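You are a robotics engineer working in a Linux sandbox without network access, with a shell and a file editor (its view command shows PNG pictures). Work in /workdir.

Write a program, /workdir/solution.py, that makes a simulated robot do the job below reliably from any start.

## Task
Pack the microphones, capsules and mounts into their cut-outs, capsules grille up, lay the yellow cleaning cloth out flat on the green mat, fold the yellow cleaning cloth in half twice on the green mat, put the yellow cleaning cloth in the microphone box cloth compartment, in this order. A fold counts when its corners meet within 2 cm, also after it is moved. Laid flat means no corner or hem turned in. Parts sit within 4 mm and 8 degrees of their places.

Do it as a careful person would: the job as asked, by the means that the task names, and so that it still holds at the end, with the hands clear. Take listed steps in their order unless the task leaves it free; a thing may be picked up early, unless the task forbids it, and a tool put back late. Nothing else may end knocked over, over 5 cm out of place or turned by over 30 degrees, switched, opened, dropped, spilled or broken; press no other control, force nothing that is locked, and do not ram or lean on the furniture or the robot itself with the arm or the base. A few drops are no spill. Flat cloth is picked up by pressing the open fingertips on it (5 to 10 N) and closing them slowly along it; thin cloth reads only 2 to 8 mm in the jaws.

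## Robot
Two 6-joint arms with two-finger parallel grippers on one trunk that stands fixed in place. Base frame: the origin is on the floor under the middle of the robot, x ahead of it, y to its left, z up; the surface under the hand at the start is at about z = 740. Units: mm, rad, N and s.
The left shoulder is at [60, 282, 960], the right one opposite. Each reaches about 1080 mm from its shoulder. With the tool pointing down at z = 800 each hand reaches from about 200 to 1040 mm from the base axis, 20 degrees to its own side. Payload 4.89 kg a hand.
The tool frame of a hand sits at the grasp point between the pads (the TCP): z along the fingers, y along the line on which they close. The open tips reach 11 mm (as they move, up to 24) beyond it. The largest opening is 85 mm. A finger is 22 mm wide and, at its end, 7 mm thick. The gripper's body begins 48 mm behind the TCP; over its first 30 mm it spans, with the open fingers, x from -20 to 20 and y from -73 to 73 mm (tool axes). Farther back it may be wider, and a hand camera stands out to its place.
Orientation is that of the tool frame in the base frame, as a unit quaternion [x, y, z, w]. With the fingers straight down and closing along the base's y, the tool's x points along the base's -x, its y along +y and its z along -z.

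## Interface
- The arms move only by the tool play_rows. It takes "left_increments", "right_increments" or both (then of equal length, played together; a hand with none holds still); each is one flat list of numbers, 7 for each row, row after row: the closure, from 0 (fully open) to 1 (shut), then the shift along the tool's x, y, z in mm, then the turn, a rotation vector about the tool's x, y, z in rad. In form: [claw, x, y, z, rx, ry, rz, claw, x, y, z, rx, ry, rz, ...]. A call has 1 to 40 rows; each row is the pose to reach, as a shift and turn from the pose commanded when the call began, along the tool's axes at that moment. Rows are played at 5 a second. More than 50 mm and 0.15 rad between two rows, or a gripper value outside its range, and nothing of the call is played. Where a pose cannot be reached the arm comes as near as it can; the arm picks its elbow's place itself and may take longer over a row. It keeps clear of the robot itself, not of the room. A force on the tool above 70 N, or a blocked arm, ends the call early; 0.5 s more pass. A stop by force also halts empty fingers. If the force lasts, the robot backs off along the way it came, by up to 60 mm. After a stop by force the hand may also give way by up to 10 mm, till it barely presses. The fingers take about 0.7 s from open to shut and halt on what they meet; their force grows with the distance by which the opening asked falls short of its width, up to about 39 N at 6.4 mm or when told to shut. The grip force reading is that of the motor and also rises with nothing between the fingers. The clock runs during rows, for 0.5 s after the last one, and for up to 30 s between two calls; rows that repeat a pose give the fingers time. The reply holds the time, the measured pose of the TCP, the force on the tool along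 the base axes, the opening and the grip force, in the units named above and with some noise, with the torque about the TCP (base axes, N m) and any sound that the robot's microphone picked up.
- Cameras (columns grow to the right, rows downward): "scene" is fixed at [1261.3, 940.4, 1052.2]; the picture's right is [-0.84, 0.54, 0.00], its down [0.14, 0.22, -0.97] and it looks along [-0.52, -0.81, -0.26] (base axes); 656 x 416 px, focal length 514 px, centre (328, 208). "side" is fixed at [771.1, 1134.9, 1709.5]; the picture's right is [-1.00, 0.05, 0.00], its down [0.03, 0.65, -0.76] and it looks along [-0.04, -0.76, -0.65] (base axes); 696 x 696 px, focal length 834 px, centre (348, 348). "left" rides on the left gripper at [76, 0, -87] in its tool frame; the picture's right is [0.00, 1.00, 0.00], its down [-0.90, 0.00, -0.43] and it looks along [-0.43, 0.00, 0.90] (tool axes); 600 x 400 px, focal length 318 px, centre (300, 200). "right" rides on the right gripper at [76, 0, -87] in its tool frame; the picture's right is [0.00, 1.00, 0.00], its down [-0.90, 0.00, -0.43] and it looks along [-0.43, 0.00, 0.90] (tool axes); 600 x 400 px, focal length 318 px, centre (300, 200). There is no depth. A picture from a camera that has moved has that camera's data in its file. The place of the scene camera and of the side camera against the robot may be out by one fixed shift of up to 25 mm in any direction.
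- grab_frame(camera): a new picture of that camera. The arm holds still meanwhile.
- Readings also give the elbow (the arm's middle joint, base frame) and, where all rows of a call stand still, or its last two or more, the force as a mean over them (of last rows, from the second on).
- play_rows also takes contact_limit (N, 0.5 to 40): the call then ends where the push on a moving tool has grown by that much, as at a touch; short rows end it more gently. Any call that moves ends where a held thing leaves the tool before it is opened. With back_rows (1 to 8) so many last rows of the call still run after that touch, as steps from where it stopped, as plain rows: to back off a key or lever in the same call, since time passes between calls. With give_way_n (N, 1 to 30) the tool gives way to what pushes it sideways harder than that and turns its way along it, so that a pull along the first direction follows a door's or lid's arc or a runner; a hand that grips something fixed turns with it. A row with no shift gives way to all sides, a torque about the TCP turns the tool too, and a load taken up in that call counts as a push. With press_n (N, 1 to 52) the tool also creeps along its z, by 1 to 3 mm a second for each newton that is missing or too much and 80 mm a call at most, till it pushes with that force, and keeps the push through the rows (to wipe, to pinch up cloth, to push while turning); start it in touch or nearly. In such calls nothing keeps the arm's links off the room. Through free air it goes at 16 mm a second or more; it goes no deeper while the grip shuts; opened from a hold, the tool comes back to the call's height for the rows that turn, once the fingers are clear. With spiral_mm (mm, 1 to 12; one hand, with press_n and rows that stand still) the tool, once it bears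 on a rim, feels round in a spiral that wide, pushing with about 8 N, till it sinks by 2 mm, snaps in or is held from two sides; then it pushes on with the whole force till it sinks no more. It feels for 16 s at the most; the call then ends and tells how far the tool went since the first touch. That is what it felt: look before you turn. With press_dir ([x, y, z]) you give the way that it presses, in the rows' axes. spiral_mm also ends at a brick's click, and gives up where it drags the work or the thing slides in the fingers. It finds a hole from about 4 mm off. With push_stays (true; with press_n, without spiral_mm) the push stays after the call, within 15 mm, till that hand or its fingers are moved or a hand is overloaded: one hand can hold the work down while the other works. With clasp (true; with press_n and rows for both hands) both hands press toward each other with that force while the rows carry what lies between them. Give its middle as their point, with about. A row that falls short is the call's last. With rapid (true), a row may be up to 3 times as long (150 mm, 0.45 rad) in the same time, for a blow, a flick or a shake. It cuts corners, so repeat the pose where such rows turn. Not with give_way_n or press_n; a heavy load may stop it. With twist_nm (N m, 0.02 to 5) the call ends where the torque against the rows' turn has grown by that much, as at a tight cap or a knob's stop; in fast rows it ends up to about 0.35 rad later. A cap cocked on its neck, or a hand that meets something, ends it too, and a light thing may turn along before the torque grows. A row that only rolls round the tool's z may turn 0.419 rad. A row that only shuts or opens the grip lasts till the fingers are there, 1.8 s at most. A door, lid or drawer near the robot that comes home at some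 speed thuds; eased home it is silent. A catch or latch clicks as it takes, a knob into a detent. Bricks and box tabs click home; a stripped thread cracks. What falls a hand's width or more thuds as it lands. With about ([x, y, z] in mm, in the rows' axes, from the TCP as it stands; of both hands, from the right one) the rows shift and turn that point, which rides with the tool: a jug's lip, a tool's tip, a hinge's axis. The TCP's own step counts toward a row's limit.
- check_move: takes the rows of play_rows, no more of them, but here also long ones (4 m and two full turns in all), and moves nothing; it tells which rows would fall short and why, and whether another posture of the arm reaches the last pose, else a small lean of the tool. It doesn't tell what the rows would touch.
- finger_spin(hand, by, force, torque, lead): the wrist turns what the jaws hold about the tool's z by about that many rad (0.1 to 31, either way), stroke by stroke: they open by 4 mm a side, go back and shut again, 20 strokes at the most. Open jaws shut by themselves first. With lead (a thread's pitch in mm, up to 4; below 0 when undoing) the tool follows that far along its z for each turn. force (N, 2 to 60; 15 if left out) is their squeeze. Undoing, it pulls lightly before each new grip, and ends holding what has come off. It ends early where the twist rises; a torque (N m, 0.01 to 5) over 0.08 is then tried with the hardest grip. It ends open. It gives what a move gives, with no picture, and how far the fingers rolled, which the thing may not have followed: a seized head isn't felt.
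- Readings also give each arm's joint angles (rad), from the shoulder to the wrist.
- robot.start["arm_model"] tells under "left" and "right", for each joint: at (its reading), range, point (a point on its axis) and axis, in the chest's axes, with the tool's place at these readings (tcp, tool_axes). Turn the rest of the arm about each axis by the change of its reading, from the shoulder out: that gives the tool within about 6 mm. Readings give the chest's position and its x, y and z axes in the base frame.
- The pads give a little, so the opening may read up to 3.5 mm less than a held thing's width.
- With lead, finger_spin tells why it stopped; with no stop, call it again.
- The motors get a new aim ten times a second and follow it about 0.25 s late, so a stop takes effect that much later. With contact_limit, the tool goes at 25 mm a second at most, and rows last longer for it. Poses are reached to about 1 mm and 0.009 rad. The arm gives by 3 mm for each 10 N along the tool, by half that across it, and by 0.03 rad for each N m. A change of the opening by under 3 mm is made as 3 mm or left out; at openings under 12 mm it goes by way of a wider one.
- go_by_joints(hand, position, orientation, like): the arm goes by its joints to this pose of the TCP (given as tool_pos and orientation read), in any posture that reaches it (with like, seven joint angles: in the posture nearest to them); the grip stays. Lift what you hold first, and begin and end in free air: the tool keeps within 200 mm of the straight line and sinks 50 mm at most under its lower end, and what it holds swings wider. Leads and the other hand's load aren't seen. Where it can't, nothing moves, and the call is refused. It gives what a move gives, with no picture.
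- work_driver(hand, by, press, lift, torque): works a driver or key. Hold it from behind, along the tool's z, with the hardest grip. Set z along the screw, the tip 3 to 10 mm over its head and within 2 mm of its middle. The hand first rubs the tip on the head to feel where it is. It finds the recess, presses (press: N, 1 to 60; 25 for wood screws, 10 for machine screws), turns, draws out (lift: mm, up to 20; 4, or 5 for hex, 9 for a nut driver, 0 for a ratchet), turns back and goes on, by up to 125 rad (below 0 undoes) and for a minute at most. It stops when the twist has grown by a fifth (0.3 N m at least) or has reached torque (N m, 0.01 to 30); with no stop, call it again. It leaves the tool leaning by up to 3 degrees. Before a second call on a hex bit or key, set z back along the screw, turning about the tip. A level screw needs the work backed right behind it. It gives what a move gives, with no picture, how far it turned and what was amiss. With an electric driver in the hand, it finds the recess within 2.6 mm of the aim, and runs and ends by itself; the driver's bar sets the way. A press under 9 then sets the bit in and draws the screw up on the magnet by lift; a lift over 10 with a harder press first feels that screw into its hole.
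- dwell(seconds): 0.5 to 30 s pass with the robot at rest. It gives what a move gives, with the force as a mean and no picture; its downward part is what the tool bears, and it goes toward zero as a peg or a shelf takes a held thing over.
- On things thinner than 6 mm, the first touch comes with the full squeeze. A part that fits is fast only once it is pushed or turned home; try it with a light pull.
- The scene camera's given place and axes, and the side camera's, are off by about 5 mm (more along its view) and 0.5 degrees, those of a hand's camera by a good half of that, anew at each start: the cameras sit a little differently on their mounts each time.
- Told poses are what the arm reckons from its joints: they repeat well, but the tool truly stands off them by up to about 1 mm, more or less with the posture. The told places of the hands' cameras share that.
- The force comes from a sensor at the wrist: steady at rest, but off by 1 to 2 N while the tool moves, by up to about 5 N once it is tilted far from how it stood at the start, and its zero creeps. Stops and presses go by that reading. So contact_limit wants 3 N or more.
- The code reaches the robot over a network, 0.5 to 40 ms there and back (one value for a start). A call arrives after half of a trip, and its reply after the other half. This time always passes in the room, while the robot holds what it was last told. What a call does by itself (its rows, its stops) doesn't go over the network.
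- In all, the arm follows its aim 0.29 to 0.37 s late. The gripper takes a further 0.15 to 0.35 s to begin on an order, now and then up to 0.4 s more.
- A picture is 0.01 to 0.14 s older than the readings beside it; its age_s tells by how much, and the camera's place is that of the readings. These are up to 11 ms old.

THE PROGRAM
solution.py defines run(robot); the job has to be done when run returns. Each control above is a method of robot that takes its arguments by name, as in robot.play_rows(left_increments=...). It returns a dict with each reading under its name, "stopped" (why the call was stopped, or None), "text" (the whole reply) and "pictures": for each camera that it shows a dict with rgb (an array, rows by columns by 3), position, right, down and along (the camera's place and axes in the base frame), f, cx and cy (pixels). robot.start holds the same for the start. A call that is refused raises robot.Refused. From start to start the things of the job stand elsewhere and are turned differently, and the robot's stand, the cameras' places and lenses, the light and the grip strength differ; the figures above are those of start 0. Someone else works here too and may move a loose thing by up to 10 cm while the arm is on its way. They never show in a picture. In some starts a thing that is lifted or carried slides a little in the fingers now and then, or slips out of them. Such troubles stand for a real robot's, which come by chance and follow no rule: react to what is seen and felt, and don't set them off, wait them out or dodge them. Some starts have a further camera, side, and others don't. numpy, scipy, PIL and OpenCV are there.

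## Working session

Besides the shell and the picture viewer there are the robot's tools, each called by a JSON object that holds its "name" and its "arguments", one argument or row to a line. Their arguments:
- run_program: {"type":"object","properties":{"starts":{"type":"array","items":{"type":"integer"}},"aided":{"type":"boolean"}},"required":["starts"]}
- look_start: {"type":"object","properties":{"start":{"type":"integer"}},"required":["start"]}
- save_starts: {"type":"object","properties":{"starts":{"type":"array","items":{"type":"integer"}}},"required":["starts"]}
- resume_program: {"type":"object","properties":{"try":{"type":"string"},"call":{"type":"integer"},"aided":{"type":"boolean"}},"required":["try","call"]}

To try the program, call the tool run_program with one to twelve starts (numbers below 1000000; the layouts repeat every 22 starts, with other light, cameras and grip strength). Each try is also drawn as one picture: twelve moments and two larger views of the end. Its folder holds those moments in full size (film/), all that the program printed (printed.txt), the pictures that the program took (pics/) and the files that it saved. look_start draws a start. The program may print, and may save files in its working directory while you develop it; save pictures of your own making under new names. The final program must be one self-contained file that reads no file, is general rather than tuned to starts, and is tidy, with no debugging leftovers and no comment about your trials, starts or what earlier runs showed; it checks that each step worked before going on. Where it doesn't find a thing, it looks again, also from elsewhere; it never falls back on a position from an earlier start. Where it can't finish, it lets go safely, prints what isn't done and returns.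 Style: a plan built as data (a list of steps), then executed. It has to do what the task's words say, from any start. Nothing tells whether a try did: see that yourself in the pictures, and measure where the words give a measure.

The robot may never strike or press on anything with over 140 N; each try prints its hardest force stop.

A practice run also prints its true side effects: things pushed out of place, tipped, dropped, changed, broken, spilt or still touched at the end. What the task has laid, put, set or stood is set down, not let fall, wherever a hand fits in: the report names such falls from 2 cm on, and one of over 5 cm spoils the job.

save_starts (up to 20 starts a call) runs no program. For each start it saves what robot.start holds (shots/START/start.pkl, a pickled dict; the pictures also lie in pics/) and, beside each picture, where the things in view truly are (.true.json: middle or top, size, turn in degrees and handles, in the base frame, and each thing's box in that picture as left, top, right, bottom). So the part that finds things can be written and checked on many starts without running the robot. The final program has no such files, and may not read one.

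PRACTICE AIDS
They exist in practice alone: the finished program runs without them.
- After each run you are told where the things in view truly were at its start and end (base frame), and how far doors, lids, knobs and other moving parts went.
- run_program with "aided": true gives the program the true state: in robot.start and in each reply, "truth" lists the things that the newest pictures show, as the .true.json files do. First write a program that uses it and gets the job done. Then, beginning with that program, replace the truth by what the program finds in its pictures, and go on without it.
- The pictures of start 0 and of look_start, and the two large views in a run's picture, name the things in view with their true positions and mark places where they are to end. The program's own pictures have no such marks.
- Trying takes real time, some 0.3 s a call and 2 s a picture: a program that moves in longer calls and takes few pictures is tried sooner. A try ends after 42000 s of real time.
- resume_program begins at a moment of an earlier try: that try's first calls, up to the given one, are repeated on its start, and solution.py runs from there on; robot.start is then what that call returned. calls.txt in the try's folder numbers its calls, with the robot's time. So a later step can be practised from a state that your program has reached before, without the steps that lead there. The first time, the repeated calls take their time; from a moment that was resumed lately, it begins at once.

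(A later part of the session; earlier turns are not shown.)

```bash
cd /workdir; cat fin/a_motion.py; cat fin/b_vision.py
```

```text
"""Packs a microphone kit, then lays out, folds and stows its cleaning cloth, guided by the hands' cameras."""
import itertools
from collections import namedtuple
from functools import partial

import cv2
import numpy as np
from scipy import ndimage, optimize
from scipy.spatial.transform import Rotation

HANDS = ("left", "right")
UP = np.array([0.0, 0.0, 1.0])
TIP = 24.0            # the shut fingertips end this far beyond the TCP
FULL_OPEN = 85.0
TABLE = 740.0
CAMERA = np.array([76.0, 0.0, -87.0 - TIP])       # from the fingertips, in the tool's axes


class Halt(Exception):
    """A step cannot go on."""


# ---------------------------------------------------------------- geometry and motion

def other_than(hand):
    return HANDS[hand == HANDS[0]]


def unit(v):
    return np.asarray(v, float) / max(np.linalg.norm(v), 1e-9)


def heading(angle):
    return np.array([np.cos(angle), np.sin(angle), 0.0])


def angle_of(v):
    return float(np.arctan2(v[1], v[0]))


def wrap(angle, period=2 * np.pi):
    return (angle + period / 2) % period - period / 2


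def at(point, z):
    return np.array([point[0], point[1], z], float)


def turn(vector):
    return Rotation.from_rotvec(vector).as_matrix()


def tool_down(yaw, lean=0.0):
    """Tool axes with the camera looking toward `yaw`, the fingers leaning that way by `lean`."""
    return turn(UP * yaw) @ turn([0.0, -lean, 0.0]) @ np.diag([-1.0, 1.0, -1.0])


class Arm:
    """Geometry of one arm and the pose and opening that it was last told."""
    UPPER_ARM, FOREARM = 425.0, 392.0
    LONGEST, SHORTEST, ROLL = 806.0, 170.0, 2.9

    def __init__(self, name, start):
        self.name = name
        points = np.array(start["arm_model"][name]["point"], float)
        self.base = points[0] + np.array(start["chest position"], float)
        self.offset = 135.0 * np.sign(points[0][1])
        self.opening = min(start[name + "_opening"], FULL_OPEN)
        self.sync(start)

    def sync(self, reply):
        self.axes = Rotation.from_quat(reply[self.name + "_orientation"]).as_matrix()
        self.tip = np.array(reply[self.name + "_tool_pos"], float) + TIP * self.axes[:, 2]

    def bearing(self, point):
        return angle_of(point - self.base)

    def wrist(self, tip, axes):
        """The way that the arm points, the way of the wrist's link, and the wrist's place from the shoulder."""
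        last = tip - (242.0 + TIP) * axes[:, 2] - self.base
        radius = max(np.hypot(last[0], last[1]), abs(self.offset))
        ahead = heading(angle_of(last) + np.arcsin(self.offset / radius))
        link = unit(np.cross(axes[:, 2], np.cross(UP, ahead)))
        return ahead, link, last - 100.0 * link

    def posture(self, tip, axes):
        """Distance from the shoulder to the wrist, and the roll of the last joint."""
        ahead, link, wrist = self.wrist(tip, axes)
        span = np.hypot(wrist @ ahead, wrist[2])
        return (span if wrist @ ahead > 0 else 0.0), np.arctan2(-link @ axes[:, 1], -link @ axes[:, 0])

    def reaches(self, tip, axes, margin=0.0):
        span, roll = self.posture(tip, axes)
        return self.SHORTEST + margin <= span <= self.LONGEST - margin and abs(roll) <= self.ROLL

    def stretched(self, tip, axes):
        """The axes, leaned along the arm by as little as brings the tip within reach."""
        span = self.posture(tip, axes)[0]
        if self.SHORTEST <= span <= self.LONGEST:
            return axes
        hinge = np.cross(heading(self.bearing(tip)), UP) * (1.0 if span > self.LONGEST else -1.0)
        best, least = axes, np.inf
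        for lean in np.arange(0.01, 1.0, 0.01):
            leaned = turn(hinge * lean) @ axes
            if leaned[2, 2] > -0.55:
                break
            span = self.posture(tip, leaned)[0]
            miss = max(span - self.LONGEST, self.SHORTEST - span)
            if miss < least:
                best, least = leaned, miss
            if miss <= 0:
                break
        return best

    def upright(self, point, yaw, wish=0.0, most=0.5):
        """The lean about the closing line, as near to the wish as may be, that reaches down to this point; or None."""
        for lean in sorted(np.arange(-most, most + 0.01, 0.02), key=lambda lean: abs(lean - wish)):
            if all(self.reaches(point + UP * rise, tool_down(yaw, lean), 3.0) for rise in (0, 30)):
                return lean
        return None

    def body(self, tip, axes, opening):
        """Balls (x, y, z, radius) that stand for the hand with its camera, the wrist and the forearm."""
        half = opening / 2
        fingers = [(half + 4, -12, 13), (half + 10, -40, 16), (18 + 0.9 * half, -55, 20), (45 + 0.24 * half, -88, 22)]
        hand = np.array([(0, sign * y, z, radius) for y, z, radius in fingers for sign in (-1, 1)] + [
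            (0, 0, -95, 32), (0, 0, -135, 42), (-45, 0, -110, 22), (*CAMERA, 24), (0, 0, -180, 45), (0, 0, -266, 55)], float)
        hand[:, :3] = tip + hand[:, :3] @ axes.T
        ahead, _, wrist = self.wrist(tip, axes)
        end = ahead * (wrist @ ahead) + UP * wrist[2]
        span = np.clip(np.linalg.norm(end), self.SHORTEST, self.LONGEST)
        rise = np.arctan2(end[2], end @ ahead) + np.arccos(
            (self.UPPER_ARM ** 2 + span ** 2 - self.FOREARM ** 2) / (2 * self.UPPER_ARM * span))
        elbow = self.UPPER_ARM * (np.cos(rise) * ahead + np.sin(rise) * UP)
        links = np.r_[[wrist, (wrist + end) / 2], np.linspace(end, elbow, 7)]
        return np.r_[hand, np.c_[self.base + links, np.full(len(links), 52.0)]]

    def spelled(self, tip, axes):
        """A pose as tip, lean and yaw; between two of them the roll goes the way round that the last joint allows."""
        lean = unit(np.cross(-UP, axes[:, 2])) * np.arccos(np.clip(-axes[2, 2], -1.0, 1.0))
        free = self.bearing(tip) + wrap(self.posture(tip, axes)[1])
        return np.r_[tip, lean, free + wrap(angle_of(-(turn(-lean) @ axes)[:, 0]) - free)]


class Rig:
    """Moves the fingertips of one or both hands through waypoints in the base frame."""

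    def __init__(self, robot):
        self.robot = robot
        self.reply = robot.start
        self.arms = {name: Arm(name, robot.start) for name in HANDS}

    def read(self, hand, what):
        return self.reply[f"{hand}_{what}"]

    def gap(self, rows):
        """The least distance between the arms in these rows; a hand without rows stands still."""
        one, other = (np.array([arm.body(*pose) for pose in rows.get(hand, [(arm.tip, arm.axes, arm.opening)])])
                      for hand, arm in self.arms.items())
        one, other = one[:, :, None], other[:, None]
        return (np.linalg.norm(one[..., :3] - other[..., :3], axis=-1) - one[..., 3] - other[..., 3]).min()

    def rows(self, ways, step):
        """Rows (tip, axes, opening) for each hand; the hands pass their waypoints together."""
        last = {hand: (self.arms[hand].tip, self.arms[hand].axes, self.arms[hand].opening) for hand in ways}
        rows = {hand: [last[hand]] for hand in ways}
        for index in range(max(map(len, ways.values()))):
            ends = {}
            for hand, way in ways.items():
                given = tuple(way[min(index, len(way) - 1)]) + (None, None)
                goal = tuple(old if new is None else new for old, new in zip(last[hand], given))
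                ends[hand] = [np.r_[self.arms[hand].spelled(*pose[:2]), pose[2]] for pose in (last[hand], goal)]
                last[hand] = goal
            count = max(max(np.linalg.norm((end - start)[:3]) / step, np.linalg.norm((end - start)[3:7]) / 0.14, 1.0)
                        for start, end in ends.values())
            for share in np.linspace(0.0, 1.0, int(np.ceil(count - 1e-6)) + 1)[1:]:
                goals = {}
                for hand, (start, end) in ends.items():
                    mix = start + share * (end - start)
                    goals[hand] = mix[:3], self.arms[hand].stretched(mix[:3], turn(mix[3:6]) @ tool_down(mix[6])), mix[7]
                self.extend(rows, goals)
        return {hand: own[1:] for hand, own in rows.items()}

    @staticmethod
    def extend(rows, goals):
        """Adds each hand's goal to its rows, in as many steps as the robot needs."""
        starts = {hand: rows[hand][-1] for hand in goals}
        spins = {hand: Rotation.from_matrix(goals[hand][1] @ starts[hand][1].T).as_rotvec() for hand in goals}
        count = int(max(max((np.linalg.norm(goals[hand][0] - starts[hand][0]) + TIP * np.linalg.norm(spin)) / 49.5,
                            np.linalg.norm(spin) / 0.148) for hand, spin in spins.items())) + 1
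        for share in np.arange(1, count + 1) / count:
            for hand, (tip, axes, opening) in starts.items():
                rows[hand].append((tip + share * (goals[hand][0] - tip), turn(share * spins[hand]) @ axes,
                                   opening + share * (goals[hand][2] - opening)))

    def play(self, rows, **options):
        """Plays the rows and returns why they were stopped, or None."""
        for first in range(0, max(map(len, rows.values())), 40):
            increments = {}
            for hand, own in rows.items():
                arm, flat = self.arms[hand], []
                for tip, axes, opening in own[first:first + 40]:
                    flat.append(np.clip(1.0 - opening / FULL_OPEN, 0.0, 1.0))
                    flat.extend(arm.axes.T @ (tip - arm.tip - TIP * (axes[:, 2] - arm.axes[:, 2])))
                    flat.extend(Rotation.from_matrix(arm.axes.T @ axes).as_rotvec())
                increments[hand + "_increments"] = [float(value) for value in flat]
            self.reply = self.robot.play_rows(**increments, **options)
            stopped = self.reply["stopped"]
            for hand, own in rows.items():
                arm = self.arms[hand]
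                arm.tip, arm.axes, arm.opening = own[first:first + 40][-1]
                miss = np.linalg.norm(arm.tip - TIP * arm.axes[:, 2] - self.read(hand, "tool_pos"))
                if miss > 15.0 and not stopped:
                    stopped = f"the {hand} hand fell short"
            if stopped or "press_n" in options:
                for hand in rows:
                    self.arms[hand].sync(self.reply)
            if stopped:
                return stopped
        return None

    def move(self, step=45.0, hold=0, options=None, **ways):
        """ways: for each hand a list of (tip, axes, opening); None keeps what was before."""
        rows = self.rows(ways, step)
        if self.gap(rows) < min(-6.0, self.gap({}) - 3.0):
            log("MEET", round(self.gap(rows)), round(self.gap({})))
            return "the arms would meet"
        return self.play({hand: own + own[-1:] * hold for hand, own in rows.items()}, **(options or {}))

    def picture(self, camera):
        return self.robot.grab_frame(camera=camera)["pictures"][camera]


# ---------------------------------------------------------------- pictures

def project(picture, points):
    """Pixels at which the picture shows these points."""
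    rel = np.asarray(points, float) - picture["position"]
    depth = np.maximum(rel @ picture["along"], 1e-3)
    return np.stack([picture["cx"] + picture["f"] * (rel @ picture["right"]) / depth,
                     picture["cy"] + picture["f"] * (rel @ picture["down"]) / depth], -1) - 0.5


def rays(picture, pixels):
    pixels = np.asarray(pixels, float) + 0.5
    return (picture["along"] + (pixels[..., :1] - picture["cx"]) / picture["f"] * picture["right"]
            + (pixels[..., 1:] - picture["cy"]) / picture["f"] * picture["down"])


def on_level(picture, pixels, z):
    """Where the rays through these pixels meet the level z."""
    ray = rays(picture, pixels)
    return picture["position"] + ray * ((z - picture["position"][2]) / np.minimum(ray[..., 2:], -1e-3))


def remounted(picture, error):
    """The picture with its camera shifted and turned by this error of its mount."""
    axes = np.c_[picture["right"], picture["down"], picture["along"]]
    right, down, along = (axes @ turn(error[3:])).T
    return dict(picture, position=picture["position"] + axes @ error[:3], right=right, down=down, along=along)


def sample(image, pixels):
    pixels = np.asarray(pixels, np.float32)
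    return cv2.remap(image, pixels[..., 0], pixels[..., 1], cv2.INTER_LINEAR, borderMode=cv2.BORDER_REPLICATE)


def in_sight(picture, pixels, border=2.0):
    """Which of these pixels lie in the picture and are not hidden by the fingers."""
    height, width = picture["rgb"].shape[:2]
    column, row = pixels[..., 0], pixels[..., 1]
    inside = (column > border) & (column < width - 1 - border) & (row > border) & (row < height - 1 - border)
    side, down = (column - picture["cx"]) / picture["f"], (row - picture["cy"]) / picture["f"]
    if picture.get("opening", FULL_OPEN) < FULL_OPEN - 1:
        return inside & (down < 0.04)
    return inside & ((down < 0.125) | (abs(side) < 0.31))


def placed(pose, points):
    """Base-frame points from points given in the frame of a pose (x, y, yaw) on the table."""
    return np.asarray(points, float) @ turn(UP * pose[2]).T + at(pose, TABLE)


def within(pose, points):
    return (np.asarray(points, float) - at(pose, TABLE)) @ turn(UP * pose[2])


class Chart:
    """A picture redrawn as seen from straight above, true to scale at one height over the table."""

    def __init__(self, picture, pose, half, height=0.0, scale=2.0):
        self.pose, self.half, self.height, self.scale = pose, half, height, scale
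        count = int(round(2 * half / scale)) + 1
        self.points = self.point(np.dstack(np.meshgrid(np.arange(count), np.arange(count))))
        pixels = project(picture, self.points)
        self.seen = in_sight(picture, pixels)
        self.rgb = sample(picture["rgb"].astype(np.float32), pixels)
        self.hue = self.rgb / (self.rgb.sum(2, keepdims=True) + 10.0)

    def point(self, cells):
        flat = np.asarray(cells, float) * self.scale - self.half
        return placed(self.pose, np.concatenate([flat, np.full_like(flat[..., :1], self.height)], -1))

    def cell(self, points):
        return (within(self.pose, points)[..., :2] + self.half) / self.scale

    def shows(self, *colours):
        red, green, blue = np.moveaxis(self.hue, 2, 0)
        masks = {
            "blue": (blue - red > 0.09) & (blue - green > 0.03),
            "green": (green - red > 0.05) & (green - blue > 0.04),
            "yellow": (green - blue > 0.19) & (red > green),
            "wood": (red - blue > 0.09) & (green - blue > 0.025) & (green - blue < 0.17) & (red - green < 0.17),
            "grey": (abs(red - blue) < 0.08) & (abs(green - (red + blue) / 2) < 0.03),
        }
        return self.seen & np.any([masks[colour] for colour in colours], axis=0)


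def match(picture, around, half, height, colours, pattern, least):
    """The pose round this point at which the pattern's weights, one layer for each colour, suit the picture best."""
    scale, reach = 5.0, 56
    chart = Chart(picture, np.r_[around[:2], 0.0], half + scale * reach, height, scale)
    layers = [chart.shows(*colour.split()).astype(np.float32) for colour in colours]
    grid = np.dstack(np.meshgrid(*[np.arange(-reach, reach + 1) * scale] * 2))
    best, pose = least, None
    for yaw in np.radians(np.arange(0, 360, 4)):
        weights = np.float32(pattern(*np.moveaxis(grid @ turn(UP * yaw)[:2, :2], 2, 0)))
        score = sum(cv2.matchTemplate(layer, weight, cv2.TM_CCORR) for layer, weight in zip(layers, weights))
        _, top, _, cell = cv2.minMaxLoc(score / np.maximum(weights, 0).sum())
        if top > best:
            best, pose = top, np.r_[chart.point(np.add(cell, reach))[:2], yaw]
    return pose


def blobs(mask, least):
    """The connected parts of the mask with at least so many cells, largest first."""
    labels, _ = ndimage.label(mask)
    sizes = np.bincount(labels.ravel())[1:]
    return [labels == index + 1 for index in np.argsort(-sizes) if sizes[index] >= least]


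# ---------------------------------------------------------------- outlines

SHADES = {"red": (1, 0, 0), "less red": (-1, 0, 0), "blue": (0, 0, 1), "warm": (0.5, 0, -0.5), "cool": (-0.7, 0, 0.7)}


def side(start, end, count, heights, shade):
    """Points of a straight edge with the outside to its right.

    Each is (x, y, normal x, normal y, height seen from outside, height seen from inside, shade),
    where the shade is the mix of colours that is stronger on the outside.
    """
    normal = np.cross(unit(at(np.subtract(end, start), 0)), UP)[:2]
    return [(*point, *normal, *heights, *SHADES[shade]) for point in np.linspace(start, end, count)]


def rectangle(middle, half, inset, spacing, heights, shade):
    points = []
    for quarter in range(4):
        out, along = heading(quarter * np.pi / 2)[:2], heading((quarter + 1) * np.pi / 2)[:2]
        reach = abs(along) @ half - inset
        centre = np.add(middle, out * (abs(out) @ half))
        count = int(np.clip(2 * reach / spacing, 5, 12))
        points += side(centre - along * reach, centre + along * reach, count, heights, shade)
    return points


def circle(middle, radius, heights, shade, sense=1.0):
    normals = [heading(angle)[:2] for angle in np.arange(16) * np.pi / 8]
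    return [(*(middle + radius * n), *(sense * n), *heights, *SHADES[shade]) for n in normals]


def find_edges(picture, outline, pose, reach):
    """For each point of the outline, the strongest fitting edge within `reach` pixels."""
    normals = np.c_[outline[:, 2:4], np.zeros(len(outline))]
    outside = ((within(pose, picture["position"])[:2] - outline[:, :2]) * outline[:, 2:4]).sum(1) > 0
    points = np.c_[outline[:, :2], np.where(outside, outline[:, 4], outline[:, 5])]
    pixels = project(picture, placed(pose, points))
    along = project(picture, placed(pose, points + np.cross(UP, normals))) - pixels
    along /= np.linalg.norm(along, axis=1, keepdims=True)
    across = along[:, ::-1] * [-1, 1]
    across *= np.sign(((project(picture, placed(pose, points + normals)) - pixels) * across).sum(1))[:, None]
    offsets = np.arange(-reach - 1, reach + 1.01, 0.5)
    line = pixels[:, None] + offsets[:, None] * across[:, None]
    rgb = picture["rgb"].astype(np.float32)
    colours = sum(sample(rgb, line + shift * along[:, None]) for shift in (-1.5, 0, 1.5)) / 3
    profile = (colours * outline[:, None, 6:]).sum(2)
    rise = profile[:, 2:] - profile[:, :-2]
    peak = np.clip(rise.argmax(1), 1, rise.shape[1] - 2)
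    before, top, after = (rise[np.arange(len(peak)), peak + shift] for shift in (-1, 0, 1))
    offset = offsets[peak + 1] + 0.25 * (before - after) / np.minimum(before - 2 * top + after, -1e-6)
    visible = in_sight(picture, pixels, reach + 3)
    found = visible & (top >= np.maximum(np.maximum(before, after), 0.045 * colours.mean((1, 2)) + 0.5))
    return points[found], (pixels + offset[:, None] * across)[found], across[found], visible.sum()


def tamed(misses):
    """Residuals in which the outliers count for little."""
    return np.sign(misses) * np.sqrt(np.log1p(misses ** 2))


def fit_outline(pictures, outline, pose, reaches=(6, 3, 2), calibrate=False):
    """Pose of an outline that suits the pictures, the share of it confirmed, and the camera's error."""
    spread = np.array([20, 20, 0.3] + [2.0, 2.0, 4.0, 0.003, 0.003, 0.003] * calibrate)
    guess = np.r_[pose[:3], np.zeros(6 * calibrate)]
    value = guess

    def views(value):
        return [remounted(picture, value[3:]) for picture in pictures] if calibrate else pictures

    def misses(value, edges):
        return np.concatenate([((project(view, placed(value, points)) - pixels) * across).sum(1)
                               for view, (points, pixels, across, _) in zip(views(value), edges)])

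    for reach in reaches:
        edges = [find_edges(view, outline, value, reach) for view in views(value)]
        value = optimize.least_squares(lambda v: np.r_[tamed(misses(v, edges) / (0.2 * reach)), (v - guess) / spread],
                                       value, x_scale=spread).x
    share = (abs(misses(value, edges)) < 1.0).sum() / max(sum(edge[3] for edge in edges), 12)
    return value[:3], share, value[3:]
```

```bash
cd /workdir; cat fin/c_kit.py; cat fin/d_cloth.py; cat fin/e_scene.py
```

```text
# ---------------------------------------------------------------- the box and its parts

FLOOR, FOAM, RIM = 8.0, 18.0, 28.0            # heights over the table
BOX_HALF, INNER_HALF = (125.0, 170.0), (119.0, 164.0)
DIVIDER, COMPARTMENT = -40.5, 63.0            # along the box's y
COMPARTMENT_HALF = (119.0, 101.0)
CUT_OUTS = {                                  # x, y, and the yaw of the part's long side
    "microphone": [(-45.4, -78.5, 0.0), (-45.4, -128.5, 0.0)],
    "capsule": [(45.8, -78.5, 0.0), (45.8, -128.5, 0.0)],
    "mount": [(90.8, -73.5, np.pi / 2), (90.8, -133.5, np.pi / 2)],
}
SIZES = {"microphone": (120.0, 20.0, 20.0), "capsule": (21.0, 21.0, 28.0), "mount": (32.0, 20.0, 33.0)}


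def compartment_of(box):
    return np.r_[placed(box, [0, COMPARTMENT, 0])[:2], box[2]]


def box_outline(filled):
    """The edges of the box's two halves, and of the cut-outs but for the filled ones."""
    points = rectangle((0, -103.4), (118.5, 60.1), 18, 12, (RIM, FOAM), "warm")
    points += rectangle((0, 62.8), (118.5, 100.8), 18, 12, (RIM, FLOOR), "warm")
    for kind, index in itertools.product(CUT_OUTS, (0, 1)):
        middle, half = CUT_OUTS[kind][index][:2], {"microphone": (61.0, 11.1), "mount": (10.4, 16.5)}.get(kind)
        if (kind, index) not in filled:
            points += rectangle(middle, half, 3, 8, (FOAM, FOAM), "red") if half else circle(middle, 10.8, (FOAM, FOAM), "red")
    return np.array(points)


def find_box(picture, around, half):
    """Rough pose of the box from the colours of its compartment, foam and divider, or None."""
    def pattern(x, y):
        inner = (abs(x) < INNER_HALF[0]) & (abs(y) < INNER_HALF[1])
        rim = (abs(x) < BOX_HALF[0] + 12) & (abs(y) < BOX_HALF[1] + 12) & ~inner
        return [(inner & (y > DIVIDER)) - 2.0 * rim, (inner & (y < DIVIDER)) - 2.0 * rim, 3.0 * (inner & (abs(y - DIVIDER) < 4))]

    return match(picture, around, half, FOAM, ("blue yellow", "grey", "wood"), pattern, 0.4)


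Part = namedtuple("Part", "kind pose level")


def top_outline(kind, level):
    """The edges of a part's top that show on any ground: grille, stud, or the two ends."""
    top = (level + SIZES[kind][2],) * 2
    if kind == "capsule":
        return np.array(circle((0, 0), 8.6, top, "red"))
    if kind == "mount":
        return np.array(circle((0, 0), 4.8, top, "less red"))
    return np.array(side((59.5, -3), (59.5, 3), 6, top, "less red") + side((-59.5, 3), (-59.5, -3), 6, top, "less red"))


def level_at(box, point):
    """Height over the table of what a part stands on at this point."""
    x, y, _ = within(box, point)
    if abs(x) > BOX_HALF[0] or abs(y) > BOX_HALF[1]:
        return 0.0
    sunk = any(np.hypot(x - cut[0], y - cut[1]) < 6 for cuts in CUT_OUTS.values() for cut in cuts)
    return FLOOR if sunk or y > DIVIDER else FOAM


def peaks(score, least, apart):
    rows, columns = np.nonzero((score > least) & (score == ndimage.maximum_filter(score, apart)))
    return sorted(zip(columns, rows), key=lambda cell: -score[cell[::-1]])[:6]


def rings(light):
    """Cells round which the bright ring of a capsule shows."""
    x, y = np.meshgrid(*[np.arange(-14, 15)] * 2)
    radius, sector = np.hypot(x, y), np.floor(np.arctan2(y, x) * 4 / np.pi) % 8
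    steps = []
    for index in range(8):
        bands = [(sector == index) & (abs(radius - middle) < 0.9) for middle in (9.6, 5.5, 13.0)]
        ring, inside, outside = (cv2.filter2D(light, -1, (band / band.sum()).astype(np.float32)) for band in bands)
        steps.append(ring - np.maximum(inside, outside))
    return peaks(np.sort(steps, axis=0)[1:4].mean(0), 0.3, 11)


def studs(light, chart, compartment):
    """Cells at which the stud of a mount shows: a bright spot that is brass, or sits on black amid the blue."""
    red, green, blue = np.moveaxis(cv2.blur(chart.hue, (3, 3)), 2, 0)
    brass = (green - blue > 0.07 + 0.8 * (red - green)) & (green - blue > 0.13) & (red > green) & (light > 1.2)
    black = compartment & (abs(blue - red) < 0.07) & (light < 0.9)
    brassy, on_black, dark = (ndimage.uniform_filter(mask.astype(float), size)
                              for mask, size in ((brass, 15), (black, 31), ((light < 1.25) & chart.seen, 25)))
    glow = ndimage.gaussian_filter(np.minimum(light, 2.2) + brass, 3.0)
    return peaks(glow * ((brassy > 0.02) | (on_black > 0.15)) * (dark > 0.5), 1.4, 21)


def mount_pose(picture, middle, level, on_blue):
    """The pose round this stud at which the base's edges and the bright ends of the cross-bolt show best."""
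    base = np.array(rectangle((0, 0), (15.8, 9.8), 2, 3, (level + 0.5, level + 13.5), "cool" if on_blue else "blue"))
    red = cv2.blur(picture["rgb"][..., 0].astype(np.float32), (5, 5))
    poses, edges, bolts = [np.r_[middle[:2], yaw] for yaw in np.arange(24) * np.pi / 24], [], []
    for pose in poses:
        points, pixels, _, _ = find_edges(picture, base, pose, 3)
        edges.append((np.linalg.norm(project(picture, placed(pose, points)) - pixels, axis=1) < 1.5).sum())
        bolts.append(sample(red, project(picture, placed(pose, [[[0, -8, level + 23], [0, 8, level + 23]]]))).min())
    pose = poses[np.argmax(np.array(edges) + (4.0 if on_blue else 30.0) * np.array(bolts) / max(max(bolts), 1.0))]
    return fit_outline([picture], np.r_[top_outline("mount", level), base], pose, (3, 2))[0] if on_blue else pose


def find_parts(picture, box):
    """The parts that the picture shows standing, or for a microphone lying, in or beside the box."""
    chart = Chart(picture, box, 290.0, FLOOR + 24.0, 1.0)
    local = within(box, chart.points)
    inner = chart.seen & (abs(local[..., :2]) < INNER_HALF).all(2)
    if inner.sum() < 1000:
        return []
    light = (chart.rgb[..., 0] / np.median(chart.rgb[..., :2][inner]) * chart.seen).astype(np.float32)
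    guesses = []
    metal = (light > 1.3) & (abs(chart.hue[..., 0] - chart.hue[..., 2] - 0.035) < 0.09)
    metal = ndimage.binary_opening(ndimage.binary_closing(metal, np.ones((4, 4))), np.ones((4, 4)))
    for blob in blobs(metal, 600):
        cell, size, degrees = cv2.minAreaRect(cv2.findNonZero(blob.astype(np.uint8)))
        if 100 < max(size) < 145 and min(size) < 32:
            guesses.append(("microphone", cell, box[2] + np.radians(degrees + 90 * (size[1] > size[0]))))
    guesses += [("capsule", cell, 0.0) for cell in rings(light)]
    guesses += [("mount", cell, 0.0) for cell in studs(light, chart, inner & (local[..., 1] > DIVIDER + 10))]
    parts = []
    for kind, cell, yaw in guesses:
        pixel = project(picture, chart.point(cell))
        level = level_at(box, on_level(picture, pixel, TABLE + FLOOR + SIZES[kind][2]))
        middle = on_level(picture, pixel, TABLE + level + SIZES[kind][2] - 5.0 * (kind == "microphone"))
        if any(clearance(middle, part.pose, np.divide(SIZES[part.kind][:2], 2)) < 6 for part in parts):
            continue
        pose, share, _ = fit_outline([picture], top_outline(kind, level), np.r_[middle[:2], yaw], (5, 3, 2))
        if kind == "microphone":
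            pose = np.r_[(middle + heading(yaw) * (heading(yaw) @ at(pose - middle, 0)))[:2], yaw]
        if share > {"microphone": 0.45, "capsule": 0.8, "mount": 0.3}[kind]:
            if kind == "mount":
                pose = mount_pose(picture, pose, level, level == FLOOR and within(box, middle)[1] > DIVIDER)
            parts.append(Part(kind, pose, level))
    return parts


def clearance(points, pose, half):
    """Distance of the points from a rectangle, negative inside."""
    excess = abs(within(pose, points)[..., :2]) - half
    return np.linalg.norm(np.maximum(excess, 0), axis=-1) + np.minimum(excess.max(-1), 0)


# ---------------------------------------------------------------- the mat and the cloth

MAT_HALF = (185.0, 200.0)         # the mat's x points away from the robot, its y to the left
SIDE = 292.0                      # of the square cloth


def find_mat(picture, around):
    """Pose of the mat and the share of its edge that the picture confirms."""
    def pattern(x, y):
        beyond = np.maximum(abs(x) - MAT_HALF[0], abs(y) - MAT_HALF[1])
        return [(beyond < 0) - 3.0 * ((beyond > 0) & (beyond < 30)), -3.0 * (beyond < 0)]

    pose = match(picture, around, 250, 0.0, ("green", "wood"), pattern, 0.2)
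    if pose is None:
        return None, 0.0
    outline = np.array(rectangle((0, 0), MAT_HALF, 10, 20, (0, 0), "red"))
    fits = [fit_outline([picture], outline, pose + [0, 0, yaw], (12, 6, 3))[:2] for yaw in (0, np.pi / 2)]
    pose, share = max(fits, key=lambda fit: fit[1])
    return pose + [0, 0, np.pi * (heading(pose[2]) @ at(pose, 0) < 0)], share


def yellow_area(picture, around, half=450.0, height=1.0):
    """The outline of the largest yellow area as points 1 mm apart, and whether all of it is in sight."""
    chart = Chart(picture, np.r_[around[:2], 0.0], half, height, half / 450.0)
    found = blobs(ndimage.binary_opening(chart.shows("yellow"), iterations=2), 1500)
    ground = chart.shows("green", "wood")
    if not found or not ground.any():
        return None, False
    red, green, blue = np.moveaxis(chart.hue, 2, 0)
    pale = chart.seen & (green - blue > np.median((green - blue)[ground]) + 0.05) & (red - green < 0.8 * (green - blue))
    yellow = np.any(found, axis=0)
    mask = blobs(ndimage.binary_closing(pale & ndimage.binary_dilation(yellow, iterations=40), iterations=2) | yellow, 1)[0]
    contour = max(cv2.findContours(mask.astype(np.uint8), cv2.RETR_EXTERNAL, cv2.CHAIN_APPROX_NONE)[0], key=len)
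    points = chart.point(ndimage.gaussian_filter1d(contour[::-1, 0].astype(float), 1.0, axis=0, mode="wrap"))
    way = np.r_[0, np.cumsum(np.linalg.norm(np.diff(points, axis=0), axis=1))]
    points = np.stack([np.interp(np.arange(way[-1]), way, axis) for axis in points.T], 1)
    return points, not (mask & ~ndimage.binary_erosion(chart.seen, iterations=3)).any()


def bare_table(picture, mat, box):
    """A chart round the mat, and its cells on which nothing but the box stands."""
    chart = Chart(picture, mat, 760.0, 0.0, 2.0)
    wood, light, warmth = chart.shows("wood"), chart.rgb.sum(2), cv2.blur(chart.hue[..., 0] - chart.hue[..., 2], (3, 3))
    beside = wood & (clearance(chart.points, box, BOX_HALF) < 100)
    bare = wood & (light > 0.5 * np.median(light[beside])) & (warmth > 0.7 * np.median(warmth[beside]))
    bare |= clearance(chart.points, mat, MAT_HALF) < 8
    solid = placed(box, [(x * BOX_HALF[0], y * BOX_HALF[1], z) for x in (-1, 1) for y in (-1, 1) for z in (0, RIM + 8)])
    hull = cv2.convexHull(chart.cell(on_level(picture, project(picture, solid), TABLE)).round().astype(np.int32))
    hidden = cv2.fillConvexPoly(np.zeros(bare.shape, np.uint8), hull, 1)
    return chart, bare & ~chart.shows("yellow") | ndimage.binary_dilation(hidden, iterations=4)


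Corner = namedtuple("Corner", "point out angle gap hems lengths")


def straight_run(points):
    """A point on, the direction of and the length of the straight line with which these points begin."""
    best = None
    for count in range(20, len(points), 4):
        part = points[5:count]
        middle = part.mean(0)
        along = np.linalg.svd(part - middle, full_matrices=False)[2][0]
        if best and abs((part - middle) @ np.cross(UP, along)).max() > 1.5 + 0.012 * count:
            break
        if count <= 40:
            line = middle, along * np.sign(along @ (part[-1] - part[0]))
        best = (*line, float(count))
    return best


def corners_of(outline):
    """The outline's tips; `gap` tells by how much a tip falls short of the point where its two sides meet."""
    before, after = np.roll(outline, 16, 0) - outline, np.roll(outline, -16, 0) - outline
    bend = np.pi - np.arctan2(np.cross(after, before)[:, 2], (after * before).sum(1)) % (2 * np.pi)
    corners = []
    for index in np.flatnonzero((bend > 0.6) & (bend == ndimage.maximum_filter1d(bend, 25, mode="wrap"))):
        ahead = np.roll(outline, -index, 0)
        (first, one, long_one), (second, other, long_other) = (straight_run(way[:330]) for way in (ahead, ahead[::-1]))
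        meet = first + one * np.cross(second - first, other)[2] / max(np.cross(one, other)[2], 0.2)
        out = unit(np.cross(other - one, UP)) * -1.0
        gap = (meet - ahead[0]) @ out
        point = meet if np.linalg.norm(meet - ahead[0]) < 5 else ahead[0]
        corners.append(Corner(point, out, np.arccos(np.clip(one @ other, -1, 1)), gap, (one, other), (long_one, long_other)))
    return corners


def edge_point(path, distance, sense):
    """The first point of the outline, walked in this sense, that lies so far from its beginning, as a tip that is no corner."""
    index = int(np.argmax(np.linalg.norm(path - path[0], axis=1) > distance))
    along = sense * unit(path[(index + 15) % len(path)] - path[index - 15])
    return Corner(path[index], np.cross(along, UP), np.pi, 0.0, (along, -along), (0.0, 0.0))


def trueness(corner):
    """From 0 to 1: how much the tip looks like a corner of the cloth itself."""
    square = np.exp(-((corner.angle - np.pi / 2) / 0.3) ** 2)
    sharp = np.exp(-(max(corner.gap - 2.0, 0.0) / 3.0) ** 2)
    return square * sharp * np.sqrt(np.minimum(corner.lengths, 80).sum() / 160)


def area_of(outline):
    return abs(np.cross(outline - outline[0], np.roll(outline, 1, 0) - outline[0])[:, 2].sum()) / 2


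def quadrangle(outline, mat):
    """Corners where the sides of an open or folded cloth meet: near right, far right, far left and near left."""
    flat = within(mat, outline)[:, :2]
    rough = cv2.boxPoints(cv2.minAreaRect(np.float32(flat)))
    rough = rough[np.argsort([angle_of(point - rough.mean(0)) for point in rough])]
    lines = []
    for start, end in zip(np.roll(rough, 1, 0), rough):
        length = np.linalg.norm(end - start)
        along, off = ((flat - start) @ axis for axis in (unit(end - start), unit(end - start)[::-1] * [-1, 1]))
        near = flat[(abs(along - length / 2) < length / 2 - 15) & (abs(off) < 45)]
        dx, dy, x, y = cv2.fitLine(np.float32(near if len(near) > 10 else [start, end]), cv2.DIST_HUBER, 1.5, 0.01, 0.01).ravel()
        lines.append(np.cross([x, y, 1.0], [x + dx, y + dy, 1.0]))
    meets = np.cross(lines, np.roll(lines, -1, 0))
    points = placed(mat, np.c_[meets[:, :2] / meets[:, 2:], np.zeros(4)])
    corners = []
    for point, *others in zip(points, np.roll(points, -1, 0), np.roll(points, 1, 0)):
        hems = [unit(other - point) for other in others]
        out = -unit(hems[0] + hems[1])
        corners.append(Corner(point, out, np.arccos(hems[0] @ hems[1]), -((outline - point) @ out).max(),
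                              hems, [np.linalg.norm(other - point) for other in others]))
    return corners


# ---------------------------------------------------------------- looking

HOVER = 78.0                      # the open fingertips over the table, for a close look into the box


def must(stopped):
    if stopped:
        raise Halt(stopped)


class Scene:
    """Takes the hands' cameras round, and keeps where the box, the mat and the cloth were last seen."""

    def __init__(self, robot):
        self.rig = Rig(robot)
        self.arms = self.rig.arms
        self.errors = {}
        self.packed = set()
        self.box = self.mat = self.cloth = self.last_outline = None

    def on_mat(self, x, y, z=0.0):
        return placed(self.mat, [x, y, z])

    def rest_pose(self, hand):
        base = self.arms[hand].base
        return at(base + [340.0, -0.1 * base[1], 0.0], TABLE + 300), tool_down(0.0), FULL_OPEN

    def go(self, hand, tip, axes, opening=FULL_OPEN):
        """Through free air to this pose, while the other hand goes to rest."""
        def move(names):
            ways = {}
            for name in names:
                arm, goal = self.arms[name], (tip, axes, opening) if name == hand else self.rest_pose(name)
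                if name == hand or np.linalg.norm(goal[0] - arm.tip) > 10:
                    ways[name] = [(at(arm.tip, max(min(goal[0][2], TABLE + 110), arm.tip[2])),), goal]
            return ways and self.rig.move(hold=2, **ways)

        if self.rig.gap({}) < 50:
            self.rig.move(**{name: [(arm.tip + 70 * unit(at(arm.tip - self.arms[other_than(name)].tip, 0)) + 30 * UP,)]
                             for name, arm in self.arms.items()})
        for order in ([HANDS], [[other_than(hand)], [hand]], [[hand], [other_than(hand)]]):
            if not any(map(move, order)):
                self.arms[hand].sync(self.rig.reply)
                return
        raise Halt(f"the {hand} hand is held up on its way")

    def picture(self, hand):
        picture = dict(self.rig.picture(hand), opening=self.arms[hand].opening)
        return remounted(picture, self.errors.get(hand, np.zeros(6)))

    def look(self, hand, target, height, yaw=None):
        """A picture from so high over the table, with the target in the middle of the free view."""
        arm = self.arms[hand]
        bearing = arm.bearing(at(target, 0))
        views = []
        for lean, lower in itertools.product(np.arange(-0.3, 0.61, 0.03), (0, 40, 80, 120, 200)):
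            axes = turn(np.cross(heading(bearing), UP) * lean) @ tool_down(bearing if yaw is None else yaw, -0.1)
            ray = axes @ unit([-0.215, 0.0, 1.0])
            tip = at(target, TABLE) + ray * max(height - lower, 200) / ray[2] - axes @ CAMERA
            views.append((abs(lean) + lower / 250 + 9 * (not arm.reaches(tip, axes, 8.0)), tip, axes))
        _, tip, axes = min(views, key=lambda view: view[0])
        self.go(hand, tip, axes)
        return self.picture(hand)

    def scan(self):
        """Pictures of the table from high up near the robot, one after the other."""
        for hand, yaw, lean in [("left", -0.4, 0.15), ("right", 0.3, 0.15), ("left", 0.4, 0.15),
                                ("right", -0.4, 0.15), ("left", -1.2, -0.2), ("left", 1.2, -0.2)]:
            self.go(hand, at(self.arms[hand].base * [1, 0.55, 1] + [440.0, 0, 0], TABLE + 430), tool_down(yaw, lean))
            yield self.picture(hand)

    def nearer_hand(self, point):
        return min(HANDS, key=lambda hand: np.linalg.norm(point[:2] - self.arms[hand].base[:2]) - 120 * (hand == "left"))

    def locate_box(self):
        for picture in self.scan():
            rough = find_box(picture, [650, 0], 600)
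            if rough is None:
                continue
            near = self.look(self.nearer_hand(rough), rough, 400)
            rough = find_box(near, rough, 150)
            if rough is not None:
                box, share, _ = fit_outline([near], box_outline(self.packed), rough, (8, 4, 2))
                log("box", box, share)
                if share > 0.5:
                    self.box = box
                    return self.calibrate(self.nearer_hand(box))
        raise Halt("the box is not to be seen")

    def calibrate(self, hand):
        """Finds, once, how the hand's camera truly sits, from views of the box with the hand turned and shifted."""
        if hand in self.errors:
            return
        arm, spot = self.arms[hand], placed(self.box, [0, -70, HOVER])
        ahead = heading(arm.bearing(spot))
        while arm.posture(spot, tool_down(0.0))[0] > arm.LONGEST - 25:
            spot = spot - 10 * ahead
        aside, pictures = 80 * np.cross(UP, ahead), []
        for shift, yaw in [(0, -1.7), (aside + 60 * UP, 0), (0, 0), (60 * UP - aside, 0), (0, 1.7)]:
            self.go(hand, spot + shift, tool_down(angle_of(ahead) + yaw))
            pictures.append(self.picture(hand))
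        box, share, error = fit_outline(pictures, box_outline(self.packed), self.box, (14, 7, 3, 2), True)
        log("calib", hand, box[:2], np.degrees(box[2]).round(2), round(share, 2), error[:3], np.degrees(error[3:]).round(2).tolist())
        if share < 0.62:
            raise Halt("the views of the box do not agree")
        self.box, self.errors[hand] = box, error

    def track_box(self, picture):
        """Updates the box's pose; False if the picture does not show it where it was."""
        box, share, _ = fit_outline([picture], box_outline(self.packed), self.box, (5, 3, 2))
        log("track", (box - self.box)[:2], np.degrees(box[2] - self.box[2]).round(2), round(share, 2))
        if share > 0.4:
            self.box = box
        return share > 0.4

    def inspect(self, attempt=0):
        """A picture of the whole box; each further attempt looks from elsewhere."""
        for _ in range(3):
            hand = min(self.errors, key=lambda name: np.linalg.norm(self.arms[name].base[:2] - self.box[:2]))
            bearing = self.arms[hand].bearing(at(self.box, 0))
            yaw = bearing + wrap(self.box[2] - bearing, np.pi) + (0.0, 1.2, -1.2)[attempt % 3]
            picture = self.look(hand, self.box, 340 + 60 * (attempt % 2), yaw)
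            if self.track_box(picture):
                return picture
            self.locate_box()
        raise Halt("the box is not where it seemed to be")

    def locate_mat(self):
        if "left" not in self.errors:
            self.inspect()
            self.calibrate("left")
        for picture in self.scan():
            chart = Chart(picture, np.array([650.0, 0, 0]), 700.0, 0.0, 5.0)
            for green in blobs(chart.shows("green"), 400)[:1]:
                around = chart.points[green].mean(0)
                mat, share = find_mat(self.look("left", around, 560), around)
                log("mat", mat, share)
                if share > 0.45:
                    self.mat = mat
                    return
        raise Halt("the mat is not to be seen")

    def see_cloth(self, height=540.0, level=1.0, swing=0.0):
        """The outline of the whole cloth, whose edge lies at this level, seen from so high above."""
        around = self.on_mat(0, 100) if self.cloth is None else self.cloth
        elsewhere = itertools.cycle([self.on_mat(0, 300), self.on_mat(200, 0), self.on_mat(-100, -200), at(self.box, TABLE)])
        for attempt in range(9):
            yaw = self.mat[2] + swing + (0.0, 0.7, -0.5)[attempt % 3]
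            picture = self.look("left", around - height / 22 * heading(yaw), min(height + 35 * attempt, 680), yaw)
            outline, whole = yellow_area(picture, around, height=level)
            if outline is None:
                around, height = next(elsewhere), max(height, 540.0)
                continue
            self.cloth = (outline.min(0) + outline.max(0)) / 2
            if whole and np.linalg.norm(self.cloth - around) < 120:
                self.last_outline = outline
                return outline
            around = self.cloth
        raise Halt("the cloth is not to be seen")
```

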